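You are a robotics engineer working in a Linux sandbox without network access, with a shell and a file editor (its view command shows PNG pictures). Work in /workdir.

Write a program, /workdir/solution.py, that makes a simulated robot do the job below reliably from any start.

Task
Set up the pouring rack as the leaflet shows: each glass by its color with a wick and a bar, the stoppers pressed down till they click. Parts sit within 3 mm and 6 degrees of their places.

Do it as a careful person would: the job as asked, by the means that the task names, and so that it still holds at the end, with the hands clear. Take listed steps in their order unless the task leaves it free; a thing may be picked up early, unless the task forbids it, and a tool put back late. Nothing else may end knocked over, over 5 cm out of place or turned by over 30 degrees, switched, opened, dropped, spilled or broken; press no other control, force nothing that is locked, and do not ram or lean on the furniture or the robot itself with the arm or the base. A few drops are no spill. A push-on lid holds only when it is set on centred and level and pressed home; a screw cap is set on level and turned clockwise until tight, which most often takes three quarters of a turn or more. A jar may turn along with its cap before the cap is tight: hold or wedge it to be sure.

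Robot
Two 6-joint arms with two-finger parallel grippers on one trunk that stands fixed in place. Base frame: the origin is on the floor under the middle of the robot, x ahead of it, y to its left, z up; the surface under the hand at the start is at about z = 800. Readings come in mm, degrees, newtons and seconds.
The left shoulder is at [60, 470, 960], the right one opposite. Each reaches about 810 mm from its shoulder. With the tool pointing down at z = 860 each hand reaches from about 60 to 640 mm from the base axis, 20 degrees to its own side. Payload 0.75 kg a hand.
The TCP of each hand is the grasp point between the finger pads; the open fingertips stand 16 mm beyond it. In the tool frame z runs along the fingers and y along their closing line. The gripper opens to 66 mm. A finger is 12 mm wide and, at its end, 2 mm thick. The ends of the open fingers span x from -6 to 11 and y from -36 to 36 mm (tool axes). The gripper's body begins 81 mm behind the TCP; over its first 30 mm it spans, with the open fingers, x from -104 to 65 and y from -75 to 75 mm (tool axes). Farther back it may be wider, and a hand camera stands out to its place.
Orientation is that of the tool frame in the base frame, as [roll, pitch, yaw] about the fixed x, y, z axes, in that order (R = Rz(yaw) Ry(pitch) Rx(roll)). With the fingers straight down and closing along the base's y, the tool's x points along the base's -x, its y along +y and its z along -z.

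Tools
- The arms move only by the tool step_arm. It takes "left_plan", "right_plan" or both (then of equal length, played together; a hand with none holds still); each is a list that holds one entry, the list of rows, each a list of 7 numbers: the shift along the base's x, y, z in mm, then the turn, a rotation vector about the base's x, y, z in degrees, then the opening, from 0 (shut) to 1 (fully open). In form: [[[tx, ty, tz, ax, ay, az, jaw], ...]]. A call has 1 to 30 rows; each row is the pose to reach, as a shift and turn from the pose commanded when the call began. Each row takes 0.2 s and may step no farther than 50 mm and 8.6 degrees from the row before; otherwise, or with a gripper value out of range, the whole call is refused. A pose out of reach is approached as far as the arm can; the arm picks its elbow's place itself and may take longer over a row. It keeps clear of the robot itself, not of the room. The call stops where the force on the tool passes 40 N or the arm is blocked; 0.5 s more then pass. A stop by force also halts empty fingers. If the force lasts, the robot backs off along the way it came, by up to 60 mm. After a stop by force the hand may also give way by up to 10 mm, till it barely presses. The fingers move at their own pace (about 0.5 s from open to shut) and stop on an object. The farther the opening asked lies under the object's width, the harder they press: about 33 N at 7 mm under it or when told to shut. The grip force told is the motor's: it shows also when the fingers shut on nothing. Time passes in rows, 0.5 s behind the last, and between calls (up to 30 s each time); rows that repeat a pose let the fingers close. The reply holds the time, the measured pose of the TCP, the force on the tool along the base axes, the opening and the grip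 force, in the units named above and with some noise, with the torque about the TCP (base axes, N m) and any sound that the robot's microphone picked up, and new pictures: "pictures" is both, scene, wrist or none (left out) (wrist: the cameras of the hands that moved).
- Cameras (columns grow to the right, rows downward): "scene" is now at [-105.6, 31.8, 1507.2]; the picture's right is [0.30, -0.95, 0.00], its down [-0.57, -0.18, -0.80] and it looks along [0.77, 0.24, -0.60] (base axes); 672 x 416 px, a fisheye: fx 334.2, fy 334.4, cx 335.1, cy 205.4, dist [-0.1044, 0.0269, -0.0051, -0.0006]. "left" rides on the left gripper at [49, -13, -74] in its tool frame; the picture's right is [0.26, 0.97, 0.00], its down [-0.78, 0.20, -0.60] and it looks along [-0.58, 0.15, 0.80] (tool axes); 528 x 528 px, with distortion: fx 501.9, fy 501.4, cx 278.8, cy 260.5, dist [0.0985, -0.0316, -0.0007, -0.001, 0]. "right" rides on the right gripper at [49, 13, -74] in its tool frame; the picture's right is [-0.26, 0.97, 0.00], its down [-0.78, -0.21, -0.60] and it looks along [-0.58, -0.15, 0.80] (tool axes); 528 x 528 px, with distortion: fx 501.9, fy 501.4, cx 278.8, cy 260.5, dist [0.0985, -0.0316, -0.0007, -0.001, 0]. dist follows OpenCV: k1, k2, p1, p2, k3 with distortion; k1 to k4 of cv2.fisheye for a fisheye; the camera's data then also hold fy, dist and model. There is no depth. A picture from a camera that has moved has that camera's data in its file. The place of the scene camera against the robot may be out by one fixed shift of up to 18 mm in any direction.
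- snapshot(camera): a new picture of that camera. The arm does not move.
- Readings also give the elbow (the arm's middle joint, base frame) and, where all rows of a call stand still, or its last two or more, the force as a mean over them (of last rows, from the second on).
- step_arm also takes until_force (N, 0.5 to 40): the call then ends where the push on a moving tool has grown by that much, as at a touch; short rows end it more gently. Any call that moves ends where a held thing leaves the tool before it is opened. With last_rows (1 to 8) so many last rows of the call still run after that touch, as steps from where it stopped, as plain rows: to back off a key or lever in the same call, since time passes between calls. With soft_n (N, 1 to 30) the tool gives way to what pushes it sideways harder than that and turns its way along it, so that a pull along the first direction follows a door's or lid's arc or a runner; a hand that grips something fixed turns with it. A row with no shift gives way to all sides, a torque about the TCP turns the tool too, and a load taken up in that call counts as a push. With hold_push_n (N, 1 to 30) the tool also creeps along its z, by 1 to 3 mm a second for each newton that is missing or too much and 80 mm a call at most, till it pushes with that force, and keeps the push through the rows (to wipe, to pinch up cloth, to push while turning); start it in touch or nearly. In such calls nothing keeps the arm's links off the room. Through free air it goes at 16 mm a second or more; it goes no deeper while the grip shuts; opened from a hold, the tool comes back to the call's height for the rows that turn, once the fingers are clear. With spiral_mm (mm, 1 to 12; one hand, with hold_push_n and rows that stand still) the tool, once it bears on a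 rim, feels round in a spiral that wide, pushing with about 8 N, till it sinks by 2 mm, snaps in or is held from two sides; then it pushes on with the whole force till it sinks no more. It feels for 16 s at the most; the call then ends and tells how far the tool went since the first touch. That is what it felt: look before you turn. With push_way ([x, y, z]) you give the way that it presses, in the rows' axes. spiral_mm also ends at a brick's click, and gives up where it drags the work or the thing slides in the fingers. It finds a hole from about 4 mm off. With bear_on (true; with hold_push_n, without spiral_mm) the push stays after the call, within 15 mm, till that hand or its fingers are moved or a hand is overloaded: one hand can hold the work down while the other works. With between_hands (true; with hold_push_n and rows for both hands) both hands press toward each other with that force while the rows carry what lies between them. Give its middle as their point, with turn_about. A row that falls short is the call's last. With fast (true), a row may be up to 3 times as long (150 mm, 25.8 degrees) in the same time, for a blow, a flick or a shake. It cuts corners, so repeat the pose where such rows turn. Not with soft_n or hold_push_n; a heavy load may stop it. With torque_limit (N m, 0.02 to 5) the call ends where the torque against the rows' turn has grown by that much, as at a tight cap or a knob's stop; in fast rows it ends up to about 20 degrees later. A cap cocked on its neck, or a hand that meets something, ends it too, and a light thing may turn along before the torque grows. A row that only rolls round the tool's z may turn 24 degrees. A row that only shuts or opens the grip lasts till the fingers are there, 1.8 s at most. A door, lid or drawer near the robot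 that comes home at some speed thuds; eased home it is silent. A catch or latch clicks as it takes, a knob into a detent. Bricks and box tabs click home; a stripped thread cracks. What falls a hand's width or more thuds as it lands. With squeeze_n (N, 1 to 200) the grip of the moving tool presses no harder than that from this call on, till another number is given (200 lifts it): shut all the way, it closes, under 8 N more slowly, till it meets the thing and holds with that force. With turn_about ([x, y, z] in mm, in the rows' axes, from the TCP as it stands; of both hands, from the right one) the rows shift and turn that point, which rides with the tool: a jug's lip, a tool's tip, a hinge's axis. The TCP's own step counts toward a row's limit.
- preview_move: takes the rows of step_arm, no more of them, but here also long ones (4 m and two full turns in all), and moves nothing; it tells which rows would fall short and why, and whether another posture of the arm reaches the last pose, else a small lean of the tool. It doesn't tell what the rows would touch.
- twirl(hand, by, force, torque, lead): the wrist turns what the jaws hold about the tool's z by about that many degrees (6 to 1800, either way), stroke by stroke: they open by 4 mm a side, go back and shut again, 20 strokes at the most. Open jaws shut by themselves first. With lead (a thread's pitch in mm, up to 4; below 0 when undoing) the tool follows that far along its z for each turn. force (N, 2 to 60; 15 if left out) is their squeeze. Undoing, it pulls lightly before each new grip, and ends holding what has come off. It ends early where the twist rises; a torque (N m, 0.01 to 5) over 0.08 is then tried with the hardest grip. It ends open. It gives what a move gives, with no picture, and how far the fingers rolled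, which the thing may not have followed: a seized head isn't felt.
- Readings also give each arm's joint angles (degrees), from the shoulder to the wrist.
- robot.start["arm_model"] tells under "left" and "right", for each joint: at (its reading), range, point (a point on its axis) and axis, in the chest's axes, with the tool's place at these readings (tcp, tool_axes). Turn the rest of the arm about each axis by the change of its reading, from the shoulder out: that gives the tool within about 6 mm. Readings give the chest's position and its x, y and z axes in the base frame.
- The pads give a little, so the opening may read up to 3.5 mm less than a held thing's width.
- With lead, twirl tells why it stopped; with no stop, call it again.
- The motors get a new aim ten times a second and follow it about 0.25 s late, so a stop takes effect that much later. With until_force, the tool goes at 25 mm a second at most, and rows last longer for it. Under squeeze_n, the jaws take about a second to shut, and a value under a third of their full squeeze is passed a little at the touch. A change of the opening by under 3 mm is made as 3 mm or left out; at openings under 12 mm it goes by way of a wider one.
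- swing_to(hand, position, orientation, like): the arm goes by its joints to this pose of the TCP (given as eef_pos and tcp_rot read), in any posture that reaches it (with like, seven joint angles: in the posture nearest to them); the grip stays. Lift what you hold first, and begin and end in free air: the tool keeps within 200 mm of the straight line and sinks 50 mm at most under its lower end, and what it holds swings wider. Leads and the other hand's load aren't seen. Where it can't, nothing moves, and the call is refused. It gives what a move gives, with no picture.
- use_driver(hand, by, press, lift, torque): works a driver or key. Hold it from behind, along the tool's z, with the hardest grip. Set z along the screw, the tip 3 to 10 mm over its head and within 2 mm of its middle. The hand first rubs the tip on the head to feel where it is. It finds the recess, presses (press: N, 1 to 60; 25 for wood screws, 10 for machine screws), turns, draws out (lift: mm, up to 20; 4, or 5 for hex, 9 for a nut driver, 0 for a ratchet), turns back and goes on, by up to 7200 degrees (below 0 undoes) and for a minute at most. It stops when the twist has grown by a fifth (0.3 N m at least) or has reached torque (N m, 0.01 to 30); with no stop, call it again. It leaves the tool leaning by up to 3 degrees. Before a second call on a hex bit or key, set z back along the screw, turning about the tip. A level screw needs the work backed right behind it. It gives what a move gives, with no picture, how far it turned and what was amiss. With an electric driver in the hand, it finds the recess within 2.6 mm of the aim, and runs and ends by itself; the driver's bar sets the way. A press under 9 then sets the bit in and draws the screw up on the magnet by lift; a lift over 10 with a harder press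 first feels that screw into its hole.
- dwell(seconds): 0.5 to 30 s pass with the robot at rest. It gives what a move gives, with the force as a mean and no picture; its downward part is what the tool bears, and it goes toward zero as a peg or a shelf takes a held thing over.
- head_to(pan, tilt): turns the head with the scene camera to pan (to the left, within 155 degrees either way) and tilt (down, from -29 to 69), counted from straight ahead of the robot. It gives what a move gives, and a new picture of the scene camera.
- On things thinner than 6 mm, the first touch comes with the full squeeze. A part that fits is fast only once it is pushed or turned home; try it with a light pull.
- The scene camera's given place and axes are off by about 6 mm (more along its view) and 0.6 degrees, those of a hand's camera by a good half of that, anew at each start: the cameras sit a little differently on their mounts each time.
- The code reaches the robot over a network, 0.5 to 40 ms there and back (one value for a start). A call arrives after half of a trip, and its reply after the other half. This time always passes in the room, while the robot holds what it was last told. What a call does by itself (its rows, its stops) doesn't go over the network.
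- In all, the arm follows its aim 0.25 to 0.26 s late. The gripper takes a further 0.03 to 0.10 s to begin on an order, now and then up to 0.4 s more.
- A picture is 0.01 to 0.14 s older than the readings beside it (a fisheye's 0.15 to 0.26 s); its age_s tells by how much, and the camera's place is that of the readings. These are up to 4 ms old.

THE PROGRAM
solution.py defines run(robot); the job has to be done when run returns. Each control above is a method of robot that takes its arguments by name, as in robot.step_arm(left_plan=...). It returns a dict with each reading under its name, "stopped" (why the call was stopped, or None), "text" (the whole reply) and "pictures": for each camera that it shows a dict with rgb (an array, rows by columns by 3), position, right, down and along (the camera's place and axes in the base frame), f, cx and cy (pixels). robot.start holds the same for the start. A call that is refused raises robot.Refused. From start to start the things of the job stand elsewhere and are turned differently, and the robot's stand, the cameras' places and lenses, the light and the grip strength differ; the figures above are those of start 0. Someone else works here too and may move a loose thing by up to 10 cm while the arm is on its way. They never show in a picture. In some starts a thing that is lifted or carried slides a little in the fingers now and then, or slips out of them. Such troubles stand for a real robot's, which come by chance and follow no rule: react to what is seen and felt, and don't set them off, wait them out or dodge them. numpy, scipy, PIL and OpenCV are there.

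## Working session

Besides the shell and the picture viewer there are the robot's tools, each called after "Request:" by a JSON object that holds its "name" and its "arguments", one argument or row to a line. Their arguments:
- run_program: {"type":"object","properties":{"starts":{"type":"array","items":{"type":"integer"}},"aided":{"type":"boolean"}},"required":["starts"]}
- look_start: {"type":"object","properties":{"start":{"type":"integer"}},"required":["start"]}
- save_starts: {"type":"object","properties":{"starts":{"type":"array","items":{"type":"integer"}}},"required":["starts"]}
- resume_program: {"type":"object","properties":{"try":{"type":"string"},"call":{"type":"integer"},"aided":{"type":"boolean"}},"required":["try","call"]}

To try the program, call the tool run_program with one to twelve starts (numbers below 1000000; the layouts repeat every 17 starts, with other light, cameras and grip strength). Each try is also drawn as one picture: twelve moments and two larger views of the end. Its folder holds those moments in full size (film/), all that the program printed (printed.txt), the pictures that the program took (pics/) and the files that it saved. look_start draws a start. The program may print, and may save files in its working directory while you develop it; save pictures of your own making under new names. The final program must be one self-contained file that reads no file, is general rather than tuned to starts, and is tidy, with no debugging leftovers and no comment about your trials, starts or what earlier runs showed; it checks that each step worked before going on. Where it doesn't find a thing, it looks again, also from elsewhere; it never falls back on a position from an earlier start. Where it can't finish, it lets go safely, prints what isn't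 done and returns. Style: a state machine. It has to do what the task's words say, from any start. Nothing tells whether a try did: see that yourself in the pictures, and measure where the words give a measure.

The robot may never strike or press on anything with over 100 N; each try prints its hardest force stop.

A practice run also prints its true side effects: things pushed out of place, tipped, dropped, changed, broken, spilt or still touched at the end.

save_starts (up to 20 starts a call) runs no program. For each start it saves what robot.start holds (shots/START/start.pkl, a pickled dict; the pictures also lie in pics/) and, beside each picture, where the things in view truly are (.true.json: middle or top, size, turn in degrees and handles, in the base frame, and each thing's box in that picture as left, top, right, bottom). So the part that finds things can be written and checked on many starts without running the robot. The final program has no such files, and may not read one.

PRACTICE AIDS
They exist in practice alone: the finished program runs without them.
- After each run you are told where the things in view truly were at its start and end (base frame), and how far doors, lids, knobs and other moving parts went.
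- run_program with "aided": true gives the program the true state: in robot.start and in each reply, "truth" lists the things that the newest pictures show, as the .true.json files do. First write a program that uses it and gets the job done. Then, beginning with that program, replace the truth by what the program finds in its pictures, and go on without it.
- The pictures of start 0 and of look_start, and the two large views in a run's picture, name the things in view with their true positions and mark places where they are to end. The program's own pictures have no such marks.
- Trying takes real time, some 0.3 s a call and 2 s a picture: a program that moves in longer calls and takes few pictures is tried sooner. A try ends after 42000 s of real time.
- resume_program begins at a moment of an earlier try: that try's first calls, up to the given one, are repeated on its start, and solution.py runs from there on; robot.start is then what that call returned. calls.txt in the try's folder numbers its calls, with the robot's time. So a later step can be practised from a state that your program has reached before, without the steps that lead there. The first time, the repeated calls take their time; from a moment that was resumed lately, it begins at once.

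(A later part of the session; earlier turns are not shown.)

View /workdir/tmp/a.png

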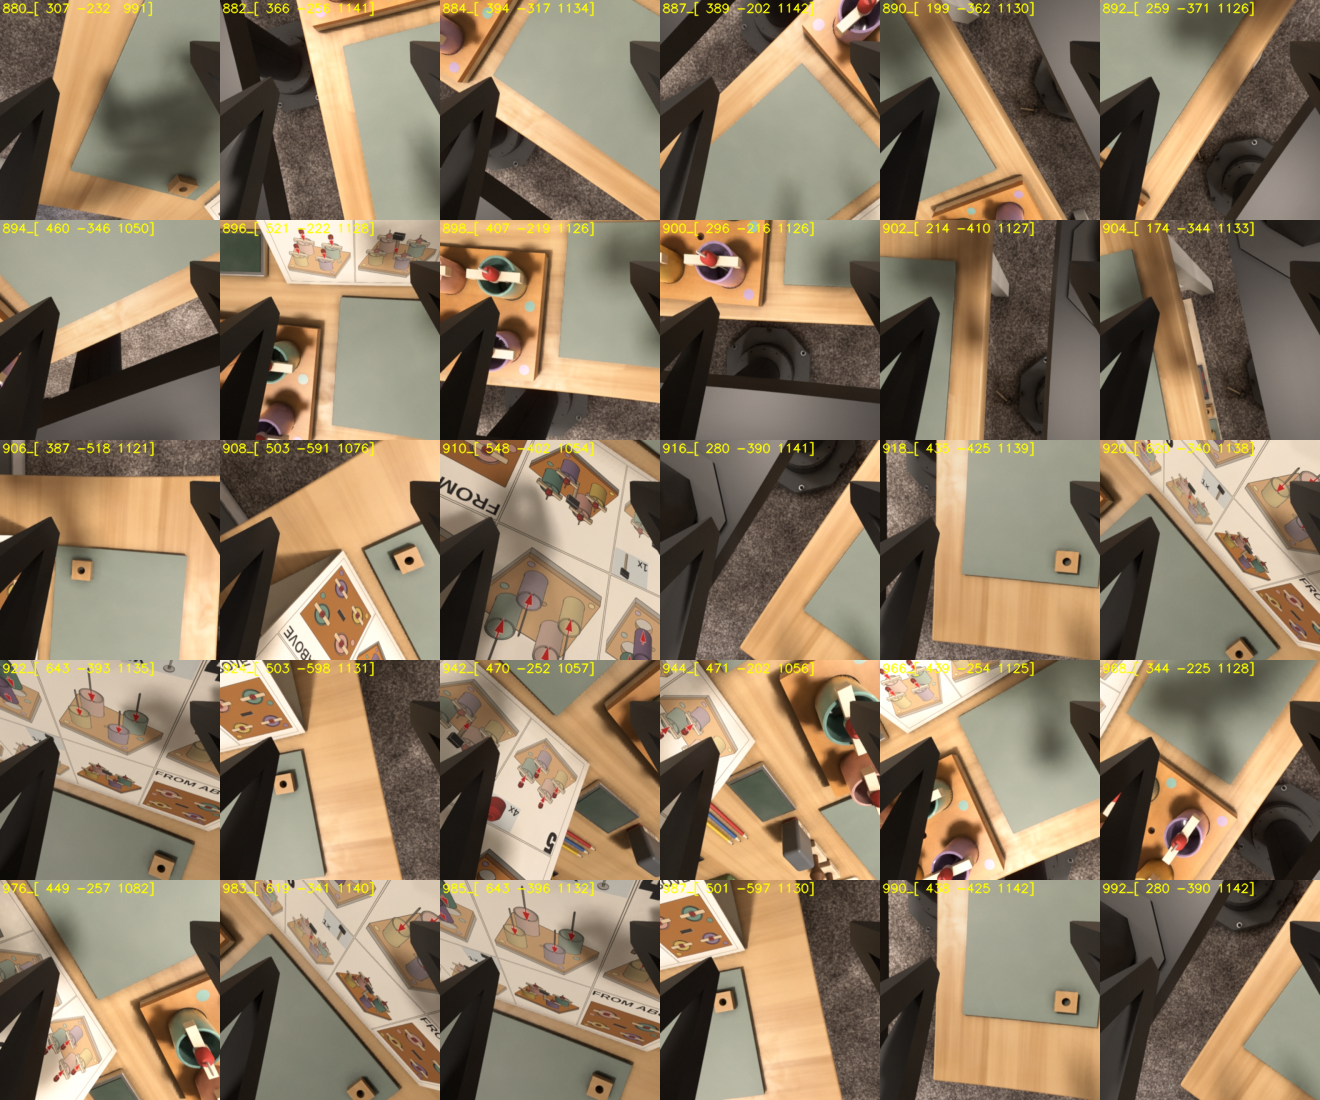

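```bash
cd /workdir && wc -l src/* && cat src/00_head* src/10_geometry* src/20_shapes* src/25_parts*
```

```text
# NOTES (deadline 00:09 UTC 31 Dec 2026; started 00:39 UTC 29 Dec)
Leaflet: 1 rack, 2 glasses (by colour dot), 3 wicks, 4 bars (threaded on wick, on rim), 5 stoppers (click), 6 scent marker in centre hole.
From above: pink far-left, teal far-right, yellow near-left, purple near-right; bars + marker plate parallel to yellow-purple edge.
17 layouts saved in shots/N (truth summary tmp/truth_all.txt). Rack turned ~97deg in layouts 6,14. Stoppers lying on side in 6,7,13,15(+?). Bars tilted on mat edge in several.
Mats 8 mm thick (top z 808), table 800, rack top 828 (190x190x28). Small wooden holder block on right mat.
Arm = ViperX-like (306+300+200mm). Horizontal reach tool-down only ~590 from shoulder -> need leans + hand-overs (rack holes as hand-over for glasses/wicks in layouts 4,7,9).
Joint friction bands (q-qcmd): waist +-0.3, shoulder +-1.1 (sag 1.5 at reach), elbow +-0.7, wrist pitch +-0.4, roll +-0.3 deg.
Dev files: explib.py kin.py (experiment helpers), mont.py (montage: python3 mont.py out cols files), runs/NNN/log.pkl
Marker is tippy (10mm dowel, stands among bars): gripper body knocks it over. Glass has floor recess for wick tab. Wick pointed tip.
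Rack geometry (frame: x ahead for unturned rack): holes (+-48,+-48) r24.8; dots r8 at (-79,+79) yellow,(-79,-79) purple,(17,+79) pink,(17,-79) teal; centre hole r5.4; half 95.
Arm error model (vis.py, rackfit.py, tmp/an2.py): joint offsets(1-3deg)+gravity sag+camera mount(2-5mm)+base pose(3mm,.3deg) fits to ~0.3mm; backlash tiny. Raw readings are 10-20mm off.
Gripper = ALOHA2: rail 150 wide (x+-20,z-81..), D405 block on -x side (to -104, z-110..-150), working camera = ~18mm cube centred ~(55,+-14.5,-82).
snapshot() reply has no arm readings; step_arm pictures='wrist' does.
Aim noise: any commanded rotation scatters wrist joints ~0.5deg (1mm at TCP); pure translations scatter ~0.4mm; zero rows change nothing. Needs ~1s to settle (waist slow). -> fine approach by pure translation + feedback.
Real time ~0.8 x sim time (0.6 s per short call). Use aided=true for experiments (keeps tally clean).
   18 src/00_head.py
   84 src/10_geometry.py
  123 src/20_shapes.py
  129 src/25_parts.py
  192 src/30_vision.py
  312 src/40_arm.py
  116 src/50_bench.py
  151 src/55_find.py
  203 src/60_plan.py
  363 src/70_job.py
 1691 total
"""Sets up the votive pouring rack as its leaflet shows.

A state machine (class Job, at the end) calibrates both arms on pictures of the rack, finds the
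parts, and then takes the leaflet's steps in their order: glasses, wicks, bars, stoppers, marker.
Every part is located by fitting its outline to hand-camera pictures: where it lies, in the
fingers, and again where it was put. Lengths are in mm, angles in degrees, poses are 4 x 4.
"""
import itertools
from collections import Counter
from functools import lru_cache

import cv2
import numpy as np
from numpy.linalg import inv, norm
from scipy.optimize import linear_sum_assignment
from scipy.spatial import ConvexHull
from scipy.spatial.transform import Rotation


# ---------------------------------------------------------------------------------- geometry

X, Y, Z = np.eye(3)


def rot(vector):
    """Rotation matrices of rotation vectors."""
    vector = np.asarray(vector, float)
    matrices = Rotation.from_rotvec(vector.reshape(-1, 3), degrees=True).as_matrix()
    return matrices.reshape(vector.shape[:-1] + (3, 3))


def about(axis, angle):
    return rot(np.multiply.outer(angle, axis))


def rotvec(R):
    return Rotation.from_matrix(R.reshape(-1, 3, 3)).as_rotvec(degrees=True).reshape(R.shape[:-1])


def pose(p=(0, 0, 0), R=np.eye(3)):
    p = np.asarray(p, float)
    T = np.zeros(np.broadcast_shapes(p.shape[:-1], R.shape[:-2]) + (4, 4))
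    T[..., :3, :3], T[..., :3, 3], T[..., 3, 3] = R, p, 1
    return T


def upright(p, yaw=0.0):
    return pose(p, about(Z, yaw))


def twist(x):
    """The pose of a shift x[:3] and a turn x[3:]."""
    return pose(x[..., :3], rot(x[..., 3:]))


def untwist(T):
    return np.concatenate([T[..., :3, 3], rotvec(T[..., :3, :3])], -1)


def shifted(T, by):
    return pose(by) @ T


def apply(T, points):
    """Points (n, 3) in the frames T (..., 4, 4)."""
    return points @ np.swapaxes(T[..., :3, :3], -1, -2) + T[..., None, :3, 3]


def unit(v):
    return v / np.maximum(norm(v, axis=-1, keepdims=True), 1e-9)


def wrap(angle, period=360.0):
    return (angle + period / 2) % period - period / 2


def heading(v):
    return np.degrees(np.arctan2(v[..., 1], v[..., 0]))


def tilt(T):
    return np.degrees(np.arccos(np.clip(T[..., 2, 2], -1, 1)))


def pointing(azimuth, lean):
    """Tool axes with the camera toward `azimuth` and the fingers leaning that way from straight down."""
    return about(Z, azimuth) @ about(Y, -np.asarray(lean, float)) @ np.diag([1.0, -1.0, -1.0])


def line(start, end, step=12.0, swing=5.0):
    """Poses from start (left out) to end."""
    shift, turn = end[:3, 3] - start[:3, 3], rotvec(end[:3, :3] @ start[:3, :3].T)
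    count = int(max(norm(shift) / step, norm(turn) / swing)) + 1
    part = np.arange(1, count + 1)[:, None] / count
    return pose(start[:3, 3] + part * shift, rot(part * turn) @ start[:3, :3])


def doubt(spread, frame=np.eye(4)):
    """The covariance of a pose that may be off by `spread` along and about the axes of a frame fixed to it."""
    R, p = frame[:3, :3], frame[:3, 3]
    carried = np.block([[R, np.radians(np.cross(p, R.T).T)], [0 * R, R]])
    return carried @ np.diag(np.square(spread)) @ carried.T + 1e-5 * np.eye(6)


# ------------------------------------------------------------------------------------ shapes

class Hull:
    """The convex solid round some corners."""

    def __init__(self, corners):
        self.corners = np.array(corners, float)
        self.planes = np.unique(ConvexHull(self.corners).equations.round(6), axis=0)

    def distance(self, points):
        heights = self.planes[:, :3] @ points.reshape(-1, 3).T + self.planes[:, 3:]
        return heights.max(0).reshape(points.shape[:-1])

    def edges(self, spacing):
        touching = abs(self.corners @ self.planes[:, :3].T + self.planes[:, 3]) < 1e-2
        return np.vstack([segment(self.corners[i], self.corners[j], spacing)
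                          for i, j in itertools.combinations(range(len(touching)), 2)
                          if (touching[i] & touching[j]).sum() > 1])

    def flanks(self, spacing, eye=None):
        return np.zeros((0, 6))


class Taper:
    """An upright cylinder or cone, from radius r0 at height z0 to r1 at z1."""

    def __init__(self, z0, r0, z1, r1, at=(0, 0)):
        self.ends = [(np.r_[at, z0], r0), (np.r_[at, z1], r1)]
        self.middle, self.half = np.r_[at, (z0 + z1) / 2], (z1 - z0) / 2
        self.radius, self.slope = (r0 + r1) / 2, (r1 - r0) / (z1 - z0)

    def distance(self, points):
        x, y, z = np.moveaxis(points - self.middle, -1, 0)
        side = (np.hypot(x, y) - self.radius - self.slope * z) / np.hypot(1, self.slope)
        return np.maximum(side, abs(z) - self.half)

    def edges(self, spacing):
        return np.vstack([ring(centre, radius, spacing) for centre, radius in self.ends])

    def flanks(self, spacing, eye=None):
        """Lines up its side: all round, or the two that bound it as seen from `eye`."""
        if eye is None:
            angles = np.linspace(0, 360, max(3, int(6.3 * self.radius / spacing)), endpoint=False)
        else:
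            eye = eye - self.middle
            cosine = (self.radius + self.slope * eye[2]) / max(norm(eye[:2]), 1e-6)
            if abs(cosine) > 0.95:
                return np.zeros((0, 6))
            angles = heading(eye) + np.degrees(np.arccos(cosine)) * np.array([-1, 1])
        return np.vstack([segment(*(centre + radius * out for centre, radius in self.ends), spacing)
                          for out in about(Z, angles)[..., 0]])


def block(xs, ys, zs):
    return Hull(list(itertools.product(xs, ys, zs)))


def segment(a, b, spacing):
    """Rows of a point and the direction of the edge that it lies on."""
    count = max(2, int(norm(b - a) / spacing))
    return np.c_[a + (np.arange(count)[:, None] + 0.5) / count * (b - a), np.tile(unit(b - a), (count, 1))]


def ring(centre, radius, spacing):
    axes = about(Z, np.linspace(0, 360, max(10, int(6.3 * radius / spacing)), endpoint=False))
    return np.c_[centre + radius * axes[..., 0], axes[..., 1]]


class Shape:
    """Solids less holes, with painted marks; its origin is the middle of its underside."""

    def __init__(self, solids, holes=(), marks=(), spacing=2.0):
        self.solids, self.holes, self.spacing = solids, holes, spacing
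        edges = np.vstack([piece.edges(spacing) for piece in (*solids, *holes)])
        across = unit(np.cross(edges[:, 3:], [0.36, 0.48, 0.8]))
        turns = rot(np.multiply.outer(np.arange(0, 360, 10), edges[:, 3:]))
        filled = (self.distance(edges[:, :3] + 0.3 * (turns @ across[..., None])[..., 0]) < 0).mean(0)
        self.creases = np.vstack([edges[(filled > 0.1) & (filled < 0.44)], *marks])
        self.skin = np.vstack([lines(max(spacing, 6))[:, :3] for solid in solids
                               for lines in (solid.edges, solid.flanks)])
        self.centre = (self.skin.min(0) + self.skin.max(0)) / 2
        self.size = norm(self.skin - self.centre, axis=1).max()

    def distance(self, points):
        """At least so far the points are from it; below zero inside."""
        d = np.min([solid.distance(points) for solid in self.solids], 0)
        for hole in self.holes:
            d = np.maximum(d, -hole.distance(points))
        return d

    def hides(self, points, eye, margin):
        """Whether the line from each point to the eye comes nearer to it than `margin`."""
        ways, length = unit(eye - points), norm(eye - points, axis=1)
        along = ((self.centre - points) * ways).sum(1)
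        open_ = np.flatnonzero(norm(points + along[:, None] * ways - self.centre, axis=1) < self.size + margin)
        gone, hidden = np.maximum(along - self.size - margin, 0.3), np.zeros(len(points), bool)
        end = np.minimum(along + self.size + margin, length - 25)
        while len(open_ := open_[gone[open_] < end[open_]]):
            d = self.distance(points[open_] + gone[open_, None] * ways[open_]) - margin
            hidden[open_] = d < 0
            gone[open_] += np.maximum(d, np.minimum(0.3 + 0.2 * gone[open_], 2.0))
            open_ = open_[d >= 0]
        return hidden

    def outline(self, eye):
        """The edges that are seen from `eye`."""
        flanks = np.vstack([solid.flanks(self.spacing, eye) for solid in self.solids])
        edges = np.vstack([self.creases, flanks[abs(self.distance(flanks[:, :3])) < 0.1]])
        endways = abs((unit(eye - edges[:, :3]) * edges[:, 3:]).sum(1)) > 0.985
        return edges[~endways & ~self.hides(edges[:, :3], eye, -0.12)]

    def gap(self, poses, other, enough):
        """How near it comes to another shape from each of these poses in that one's frame, up to `enough`."""
        back = inv(poses)
        near = np.maximum(other.distance(apply(poses, self.centre[None])[:, 0]) - self.size,
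                          self.distance(apply(back, other.centre[None])[:, 0]) - other.size) < enough
        gaps = np.full(len(poses), float(enough))
        if near.any():
            gaps[near] = np.minimum(other.distance(apply(poses[near], self.skin)).min(1),
                                    self.distance(apply(back[near], other.skin)).min(1))
        return np.minimum(gaps, enough)


# ------------------------------------------------------------------------- the set and the hand

TABLE, MAT_THICKNESS, RACK_TOP, RACK_FLOOR = 800.0, 8.0, 28.0, 16.0
GLASS_FLOOR, RIM, WICK_LENGTH, BAR_FEET, BAR_HEIGHT = 7.0, 65.0, 99.0, 5.5, 12.0
SEATS = {"teal": (48, -48), "pink": (48, 48), "purple": (-48, -48), "yellow": (-48, 48)}
DOTS = {"teal": (17, -79), "pink": (17, 79), "purple": (-79, -79), "yellow": (-79, 79)}

RACK = Shape([block((-95, 95), (-95, 95), (0, RACK_TOP))],
             [Taper(RACK_FLOOR, 24.8, RACK_TOP, 24.8, at) for at in SEATS.values()]
             + [Taper(RACK_FLOOR, 5.4, RACK_TOP, 5.4)],
             [ring(np.r_[at, RACK_TOP], 8, 2.5) for at in DOTS.values()], spacing=4)
MAT = Shape([block((-102.5, 102.5), (-160, 160), (0, MAT_THICKNESS))], spacing=7)
HOLDER = Shape([block((-15, 15), (-15, 15), (0, 12))], [Taper(1, 6, 12, 6)])
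HOLDER_ON_MAT = pose([56, -125, MAT_THICKNESS])
LEAFLET = Shape([Hull([(x + back, y, z) for x, z in ((0, 5), (148.5, 262)) for y in (-210, 210) for back in (0, 1)])],
                spacing=12)

# Room that the hands keep out of: the table, the robot's base plate, all that stands beside and behind
# the leaflet, and, while parts are unaccounted for, the layer that they may stand in.
TABLETOP = Shape([block((0, 1200), (-1200, 1200), (-40, 0)), block((-300, 195), (-1200, 1200), (-40, 42))], spacing=600)
BACKGROUND = Shape([block((25, 300), (210, 1000), (0, 95)),
                    Hull([(x, y, z) for x, z in ((0, 0), (180, 310), (400, 310), (400, 0)) for y in (-230, 1000)])],
                   spacing=25)
UNSEEN = Shape([block((0, 1200), (-1200, 1200), (0, 125))], spacing=600)

FULL_OPENING = 66.0
FINGERTIPS = np.array([2.5, 0, 16.5])
HAND = Shape([block((-22, 22), (-75, 75), (-112, -78)), block((-32, 32), (-42, 42), (-235, -100)),
              block((40, 68), (-26, 26), (-95, -70)),
              Hull([(x, y, z) for x, z in ((-25, -95), (-72, -92), (-104, -105), (-108, -150), (-25, -165))
                    for y in (-24, 24)])], spacing=20)


@lru_cache(maxsize=None)
def fingers(opening):
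    """The fingers in the tool frame, at an opening in whole mm."""
    blade = [(x, y, 16.5) for x in (-2.5, 7.6) for y in (0, 2)] + \
            [(x, y, -47) for x in (-15, 24.5) for y in (0, 23)] + [(x, 0, -66) for x in (-18, 13)]
    root = [(x, y, z) for x, z in ((-15, -45), (19, -37), (26, -41), (29, -47), (26, -56), (21, -81), (-21, -81))
            for y in (7, 30)]
    shape = Shape([Hull(np.add(corners, [0, opening / 2, 0]) * [1, side, 1])
                   for corners in (blade, root) for side in (-1, 1)], spacing=20)
    shape.skin = np.vstack([shape.skin, *(solid.corners for solid in shape.solids)])
    return shape


class Grip:
    """A way to hold a part: the fingers lean from its axis and pass `depth` beyond a point of it.

    `fault` is what speaks against it when the part is to be set into the rack.
    """

    def __init__(self, point, depth, lean, width, opening, fault=np.inf, azimuth=0, roll=0):
        self.pose = pose(point, pointing(azimuth, lean) @ about(Z, roll)) @ pose(depth * Z - FINGERTIPS)
        self.width, self.opening, self.fault = width, opening, fault

    def fits(self, reading):
        """Whether the fingers, whose pads give a little, are as far apart as the part is wide."""
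        return max(self.width - 5, 0.6) < reading < self.width + 2.5


class Kind:
    """A kind of part.

    It has turns that leave it alike, ways to rest (upright first), grips, and points that show its
    colour, which `tint` tells from others. It comes into the rack from `start` above its place,
    where it may be off by `leeway`, and engages at `entry`. `mouth` is its hole for a wick.
    """

    def __init__(self, name, count, shape, alike, falls, grips, start, entry, leeway,
                 mouth=None, swatch=(), tint=None):
        self.name, self.count, self.shape, self.grips = name, count, shape, grips
        self.start, self.entry, self.leeway, self.mouth = start, entry, leeway, mouth
        self.round, self.turns = alike < 180, upright(np.zeros(3), np.arange(0, 360, alike))
        self.swatch, self.tint, self.rests = np.reshape(swatch, (-1, 3)), tint, [np.eye(4)]
        for T in (pose(R=rot(fall)) for fall in falls):
            self.rests.append(shifted(T, -np.r_[T[:2, :3] @ shape.centre, apply(T, shape.skin)[:, 2].min()]))


def sine(angle):
    return np.sin(np.radians(angle))


LEANS = (-48, -30, -15, 0, 12, 24, 35, 42, 52)
FLIPS = (-135, -90, 90, 135)

GLASS = Kind(
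    "glass", 4, Shape([Taper(1.7, 24, RIM, 25)], [Taper(GLASS_FLOOR, 21, RIM, 21.9)], spacing=2.5), 15, [(0, 89, 0)],
    [Grip((0, 0, 48), 8.5, lean, 49.5, FULL_OPENING, (lean / 30) ** 2 + 3 * (lean < -40))
     for lean in LEANS + FLIPS],
    start=14, entry=14, leeway=1.3, swatch=ring(50 * Z, 23, 12)[:, :3])
WICK = Kind(
    "wick", 4, Shape([Taper(0, 10, 0.6, 10), Taper(0.6, 1.9, 5.7, 1.9), Taper(5.7, 1.3, 94, 1.3),
                      Taper(94, 1.3, WICK_LENGTH, 0.5)], spacing=1.5), 15, [(0, 95.4, 0)],
    [Grip((0, 0, 88), 8.5, lean, 2.6, 30, (lean / 12) ** 2) for lean in LEANS]
    + [Grip((0, 0, 25), 3, lean, 2.6, 26) for lean in (-90, -52, 45, 90)],
    start=45, entry=4, leeway=1.5)
BAR = Kind(
    "bar", 4, Shape([block((-34, 34), (-5.5, 5.5), (BAR_FEET, BAR_HEIGHT)), block((-34, -27), (-5.5, 5.5), (0, 6)),
                     block((27, 34), (-5.5, 5.5), (0, 6)), Taper(BAR_FEET, 8, BAR_HEIGHT, 8)],
                    [Taper(BAR_FEET, 2, BAR_HEIGHT, 2)], spacing=1.3), 180, [(0, 90, 0), (180, 0, 0), (90, 0, 0)],
    [Grip((-29.5, 0, 4.75 + abs(2.25 - 5 * sine(lean))), 0, lean, 11, 26, ((lean - 28) / 20) ** 2)
     for lean in LEANS if lean >= 0]
    + [Grip((-19, 0, 3 + 5 * abs(sine(lean))), 0, lean, 11, 19, azimuth=azimuth)
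       for lean in (-30, 0, 35) for azimuth in (0, 180)]
    + [Grip((-28, 0, 6), 0, lean, 11, 22) for lean in (125, 140)]
    + [Grip((-29.5, 0, 6), 0, 90, 12, 22, azimuth=side * 45, roll=roll) for side in (-1, 1) for roll in (-90, 90)],
    start=41, entry=6.5, leeway=2, mouth=BAR_FEET * Z)
STOPPER = Kind(
    "stopper", 4, Shape([Taper(0, 8, 10.5, 8), Taper(10.5, 8, 15, 5)], [Taper(0, 1.5, 15, 1.5), Taper(0, 3.6, 3, 1.5)],
                        [ring(15 * Z, 1.5, 0.2)], spacing=0.8),
    15, [(0, 90, 0), (180, 0, 0)],
    [Grip((3 * sine(lean), 0, 2.6 + 5 * abs(sine(lean))), 0, lean, 16, 30, ((lean - 24) / 25) ** 2) for lean in LEANS]
    + [Grip((3 * sine(lean), 0, height), 0, lean, 16, 24) for lean in FLIPS for height in (4, 7.6, 10)]
    + [Grip((0, 0, 7.5), 3, 90, 15, 24, roll=roll) for roll in (-90, 90)],
    start=34.5, entry=3, leeway=1.6, mouth=0 * Z,
    swatch=np.vstack([ring(z * Z, r, 2)[:, :3] for z, r in ((1.5, 6.8), (9, 6.8), (14, 4.4))]),
    tint=lambda red, green, blue: red > 1.6 * green)
MARKER = Kind(
    "marker", 1, Shape([Taper(0, 5, 77, 5), block((-16.8, 16.8), (-5.9, 5.9), (75.7, 98.8))], spacing=1.8),
    180, [(89.3, 0, 0)],
    [Grip((0, 0, 86), 12, lean, 11.8, 34, (lean / 12) ** 2) for lean in (-30, -8, 0, 8, 20, 35, 52)]
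    + [Grip((0, 0, 86), 12, lean, 33.6, 56, 0.3 + (lean / 18) ** 2, 90) for lean in (-30, -8, 0, 12, 24, 35)]
    + [Grip((0, 0, 84), depth, lean, 33.6, 48, 8 - depth, 90) for lean in (-52, 42, 52, 90) for depth in (1, -2)],
    start=14, entry=14, leeway=1.1,
    swatch=[(x, 0, 90) for x in (-9, 0, 9)], tint=lambda red, green, blue: (red < 1.5 * blue) & (blue < 133))
KINDS = (GLASS, BAR, STOPPER, MARKER, WICK)
```

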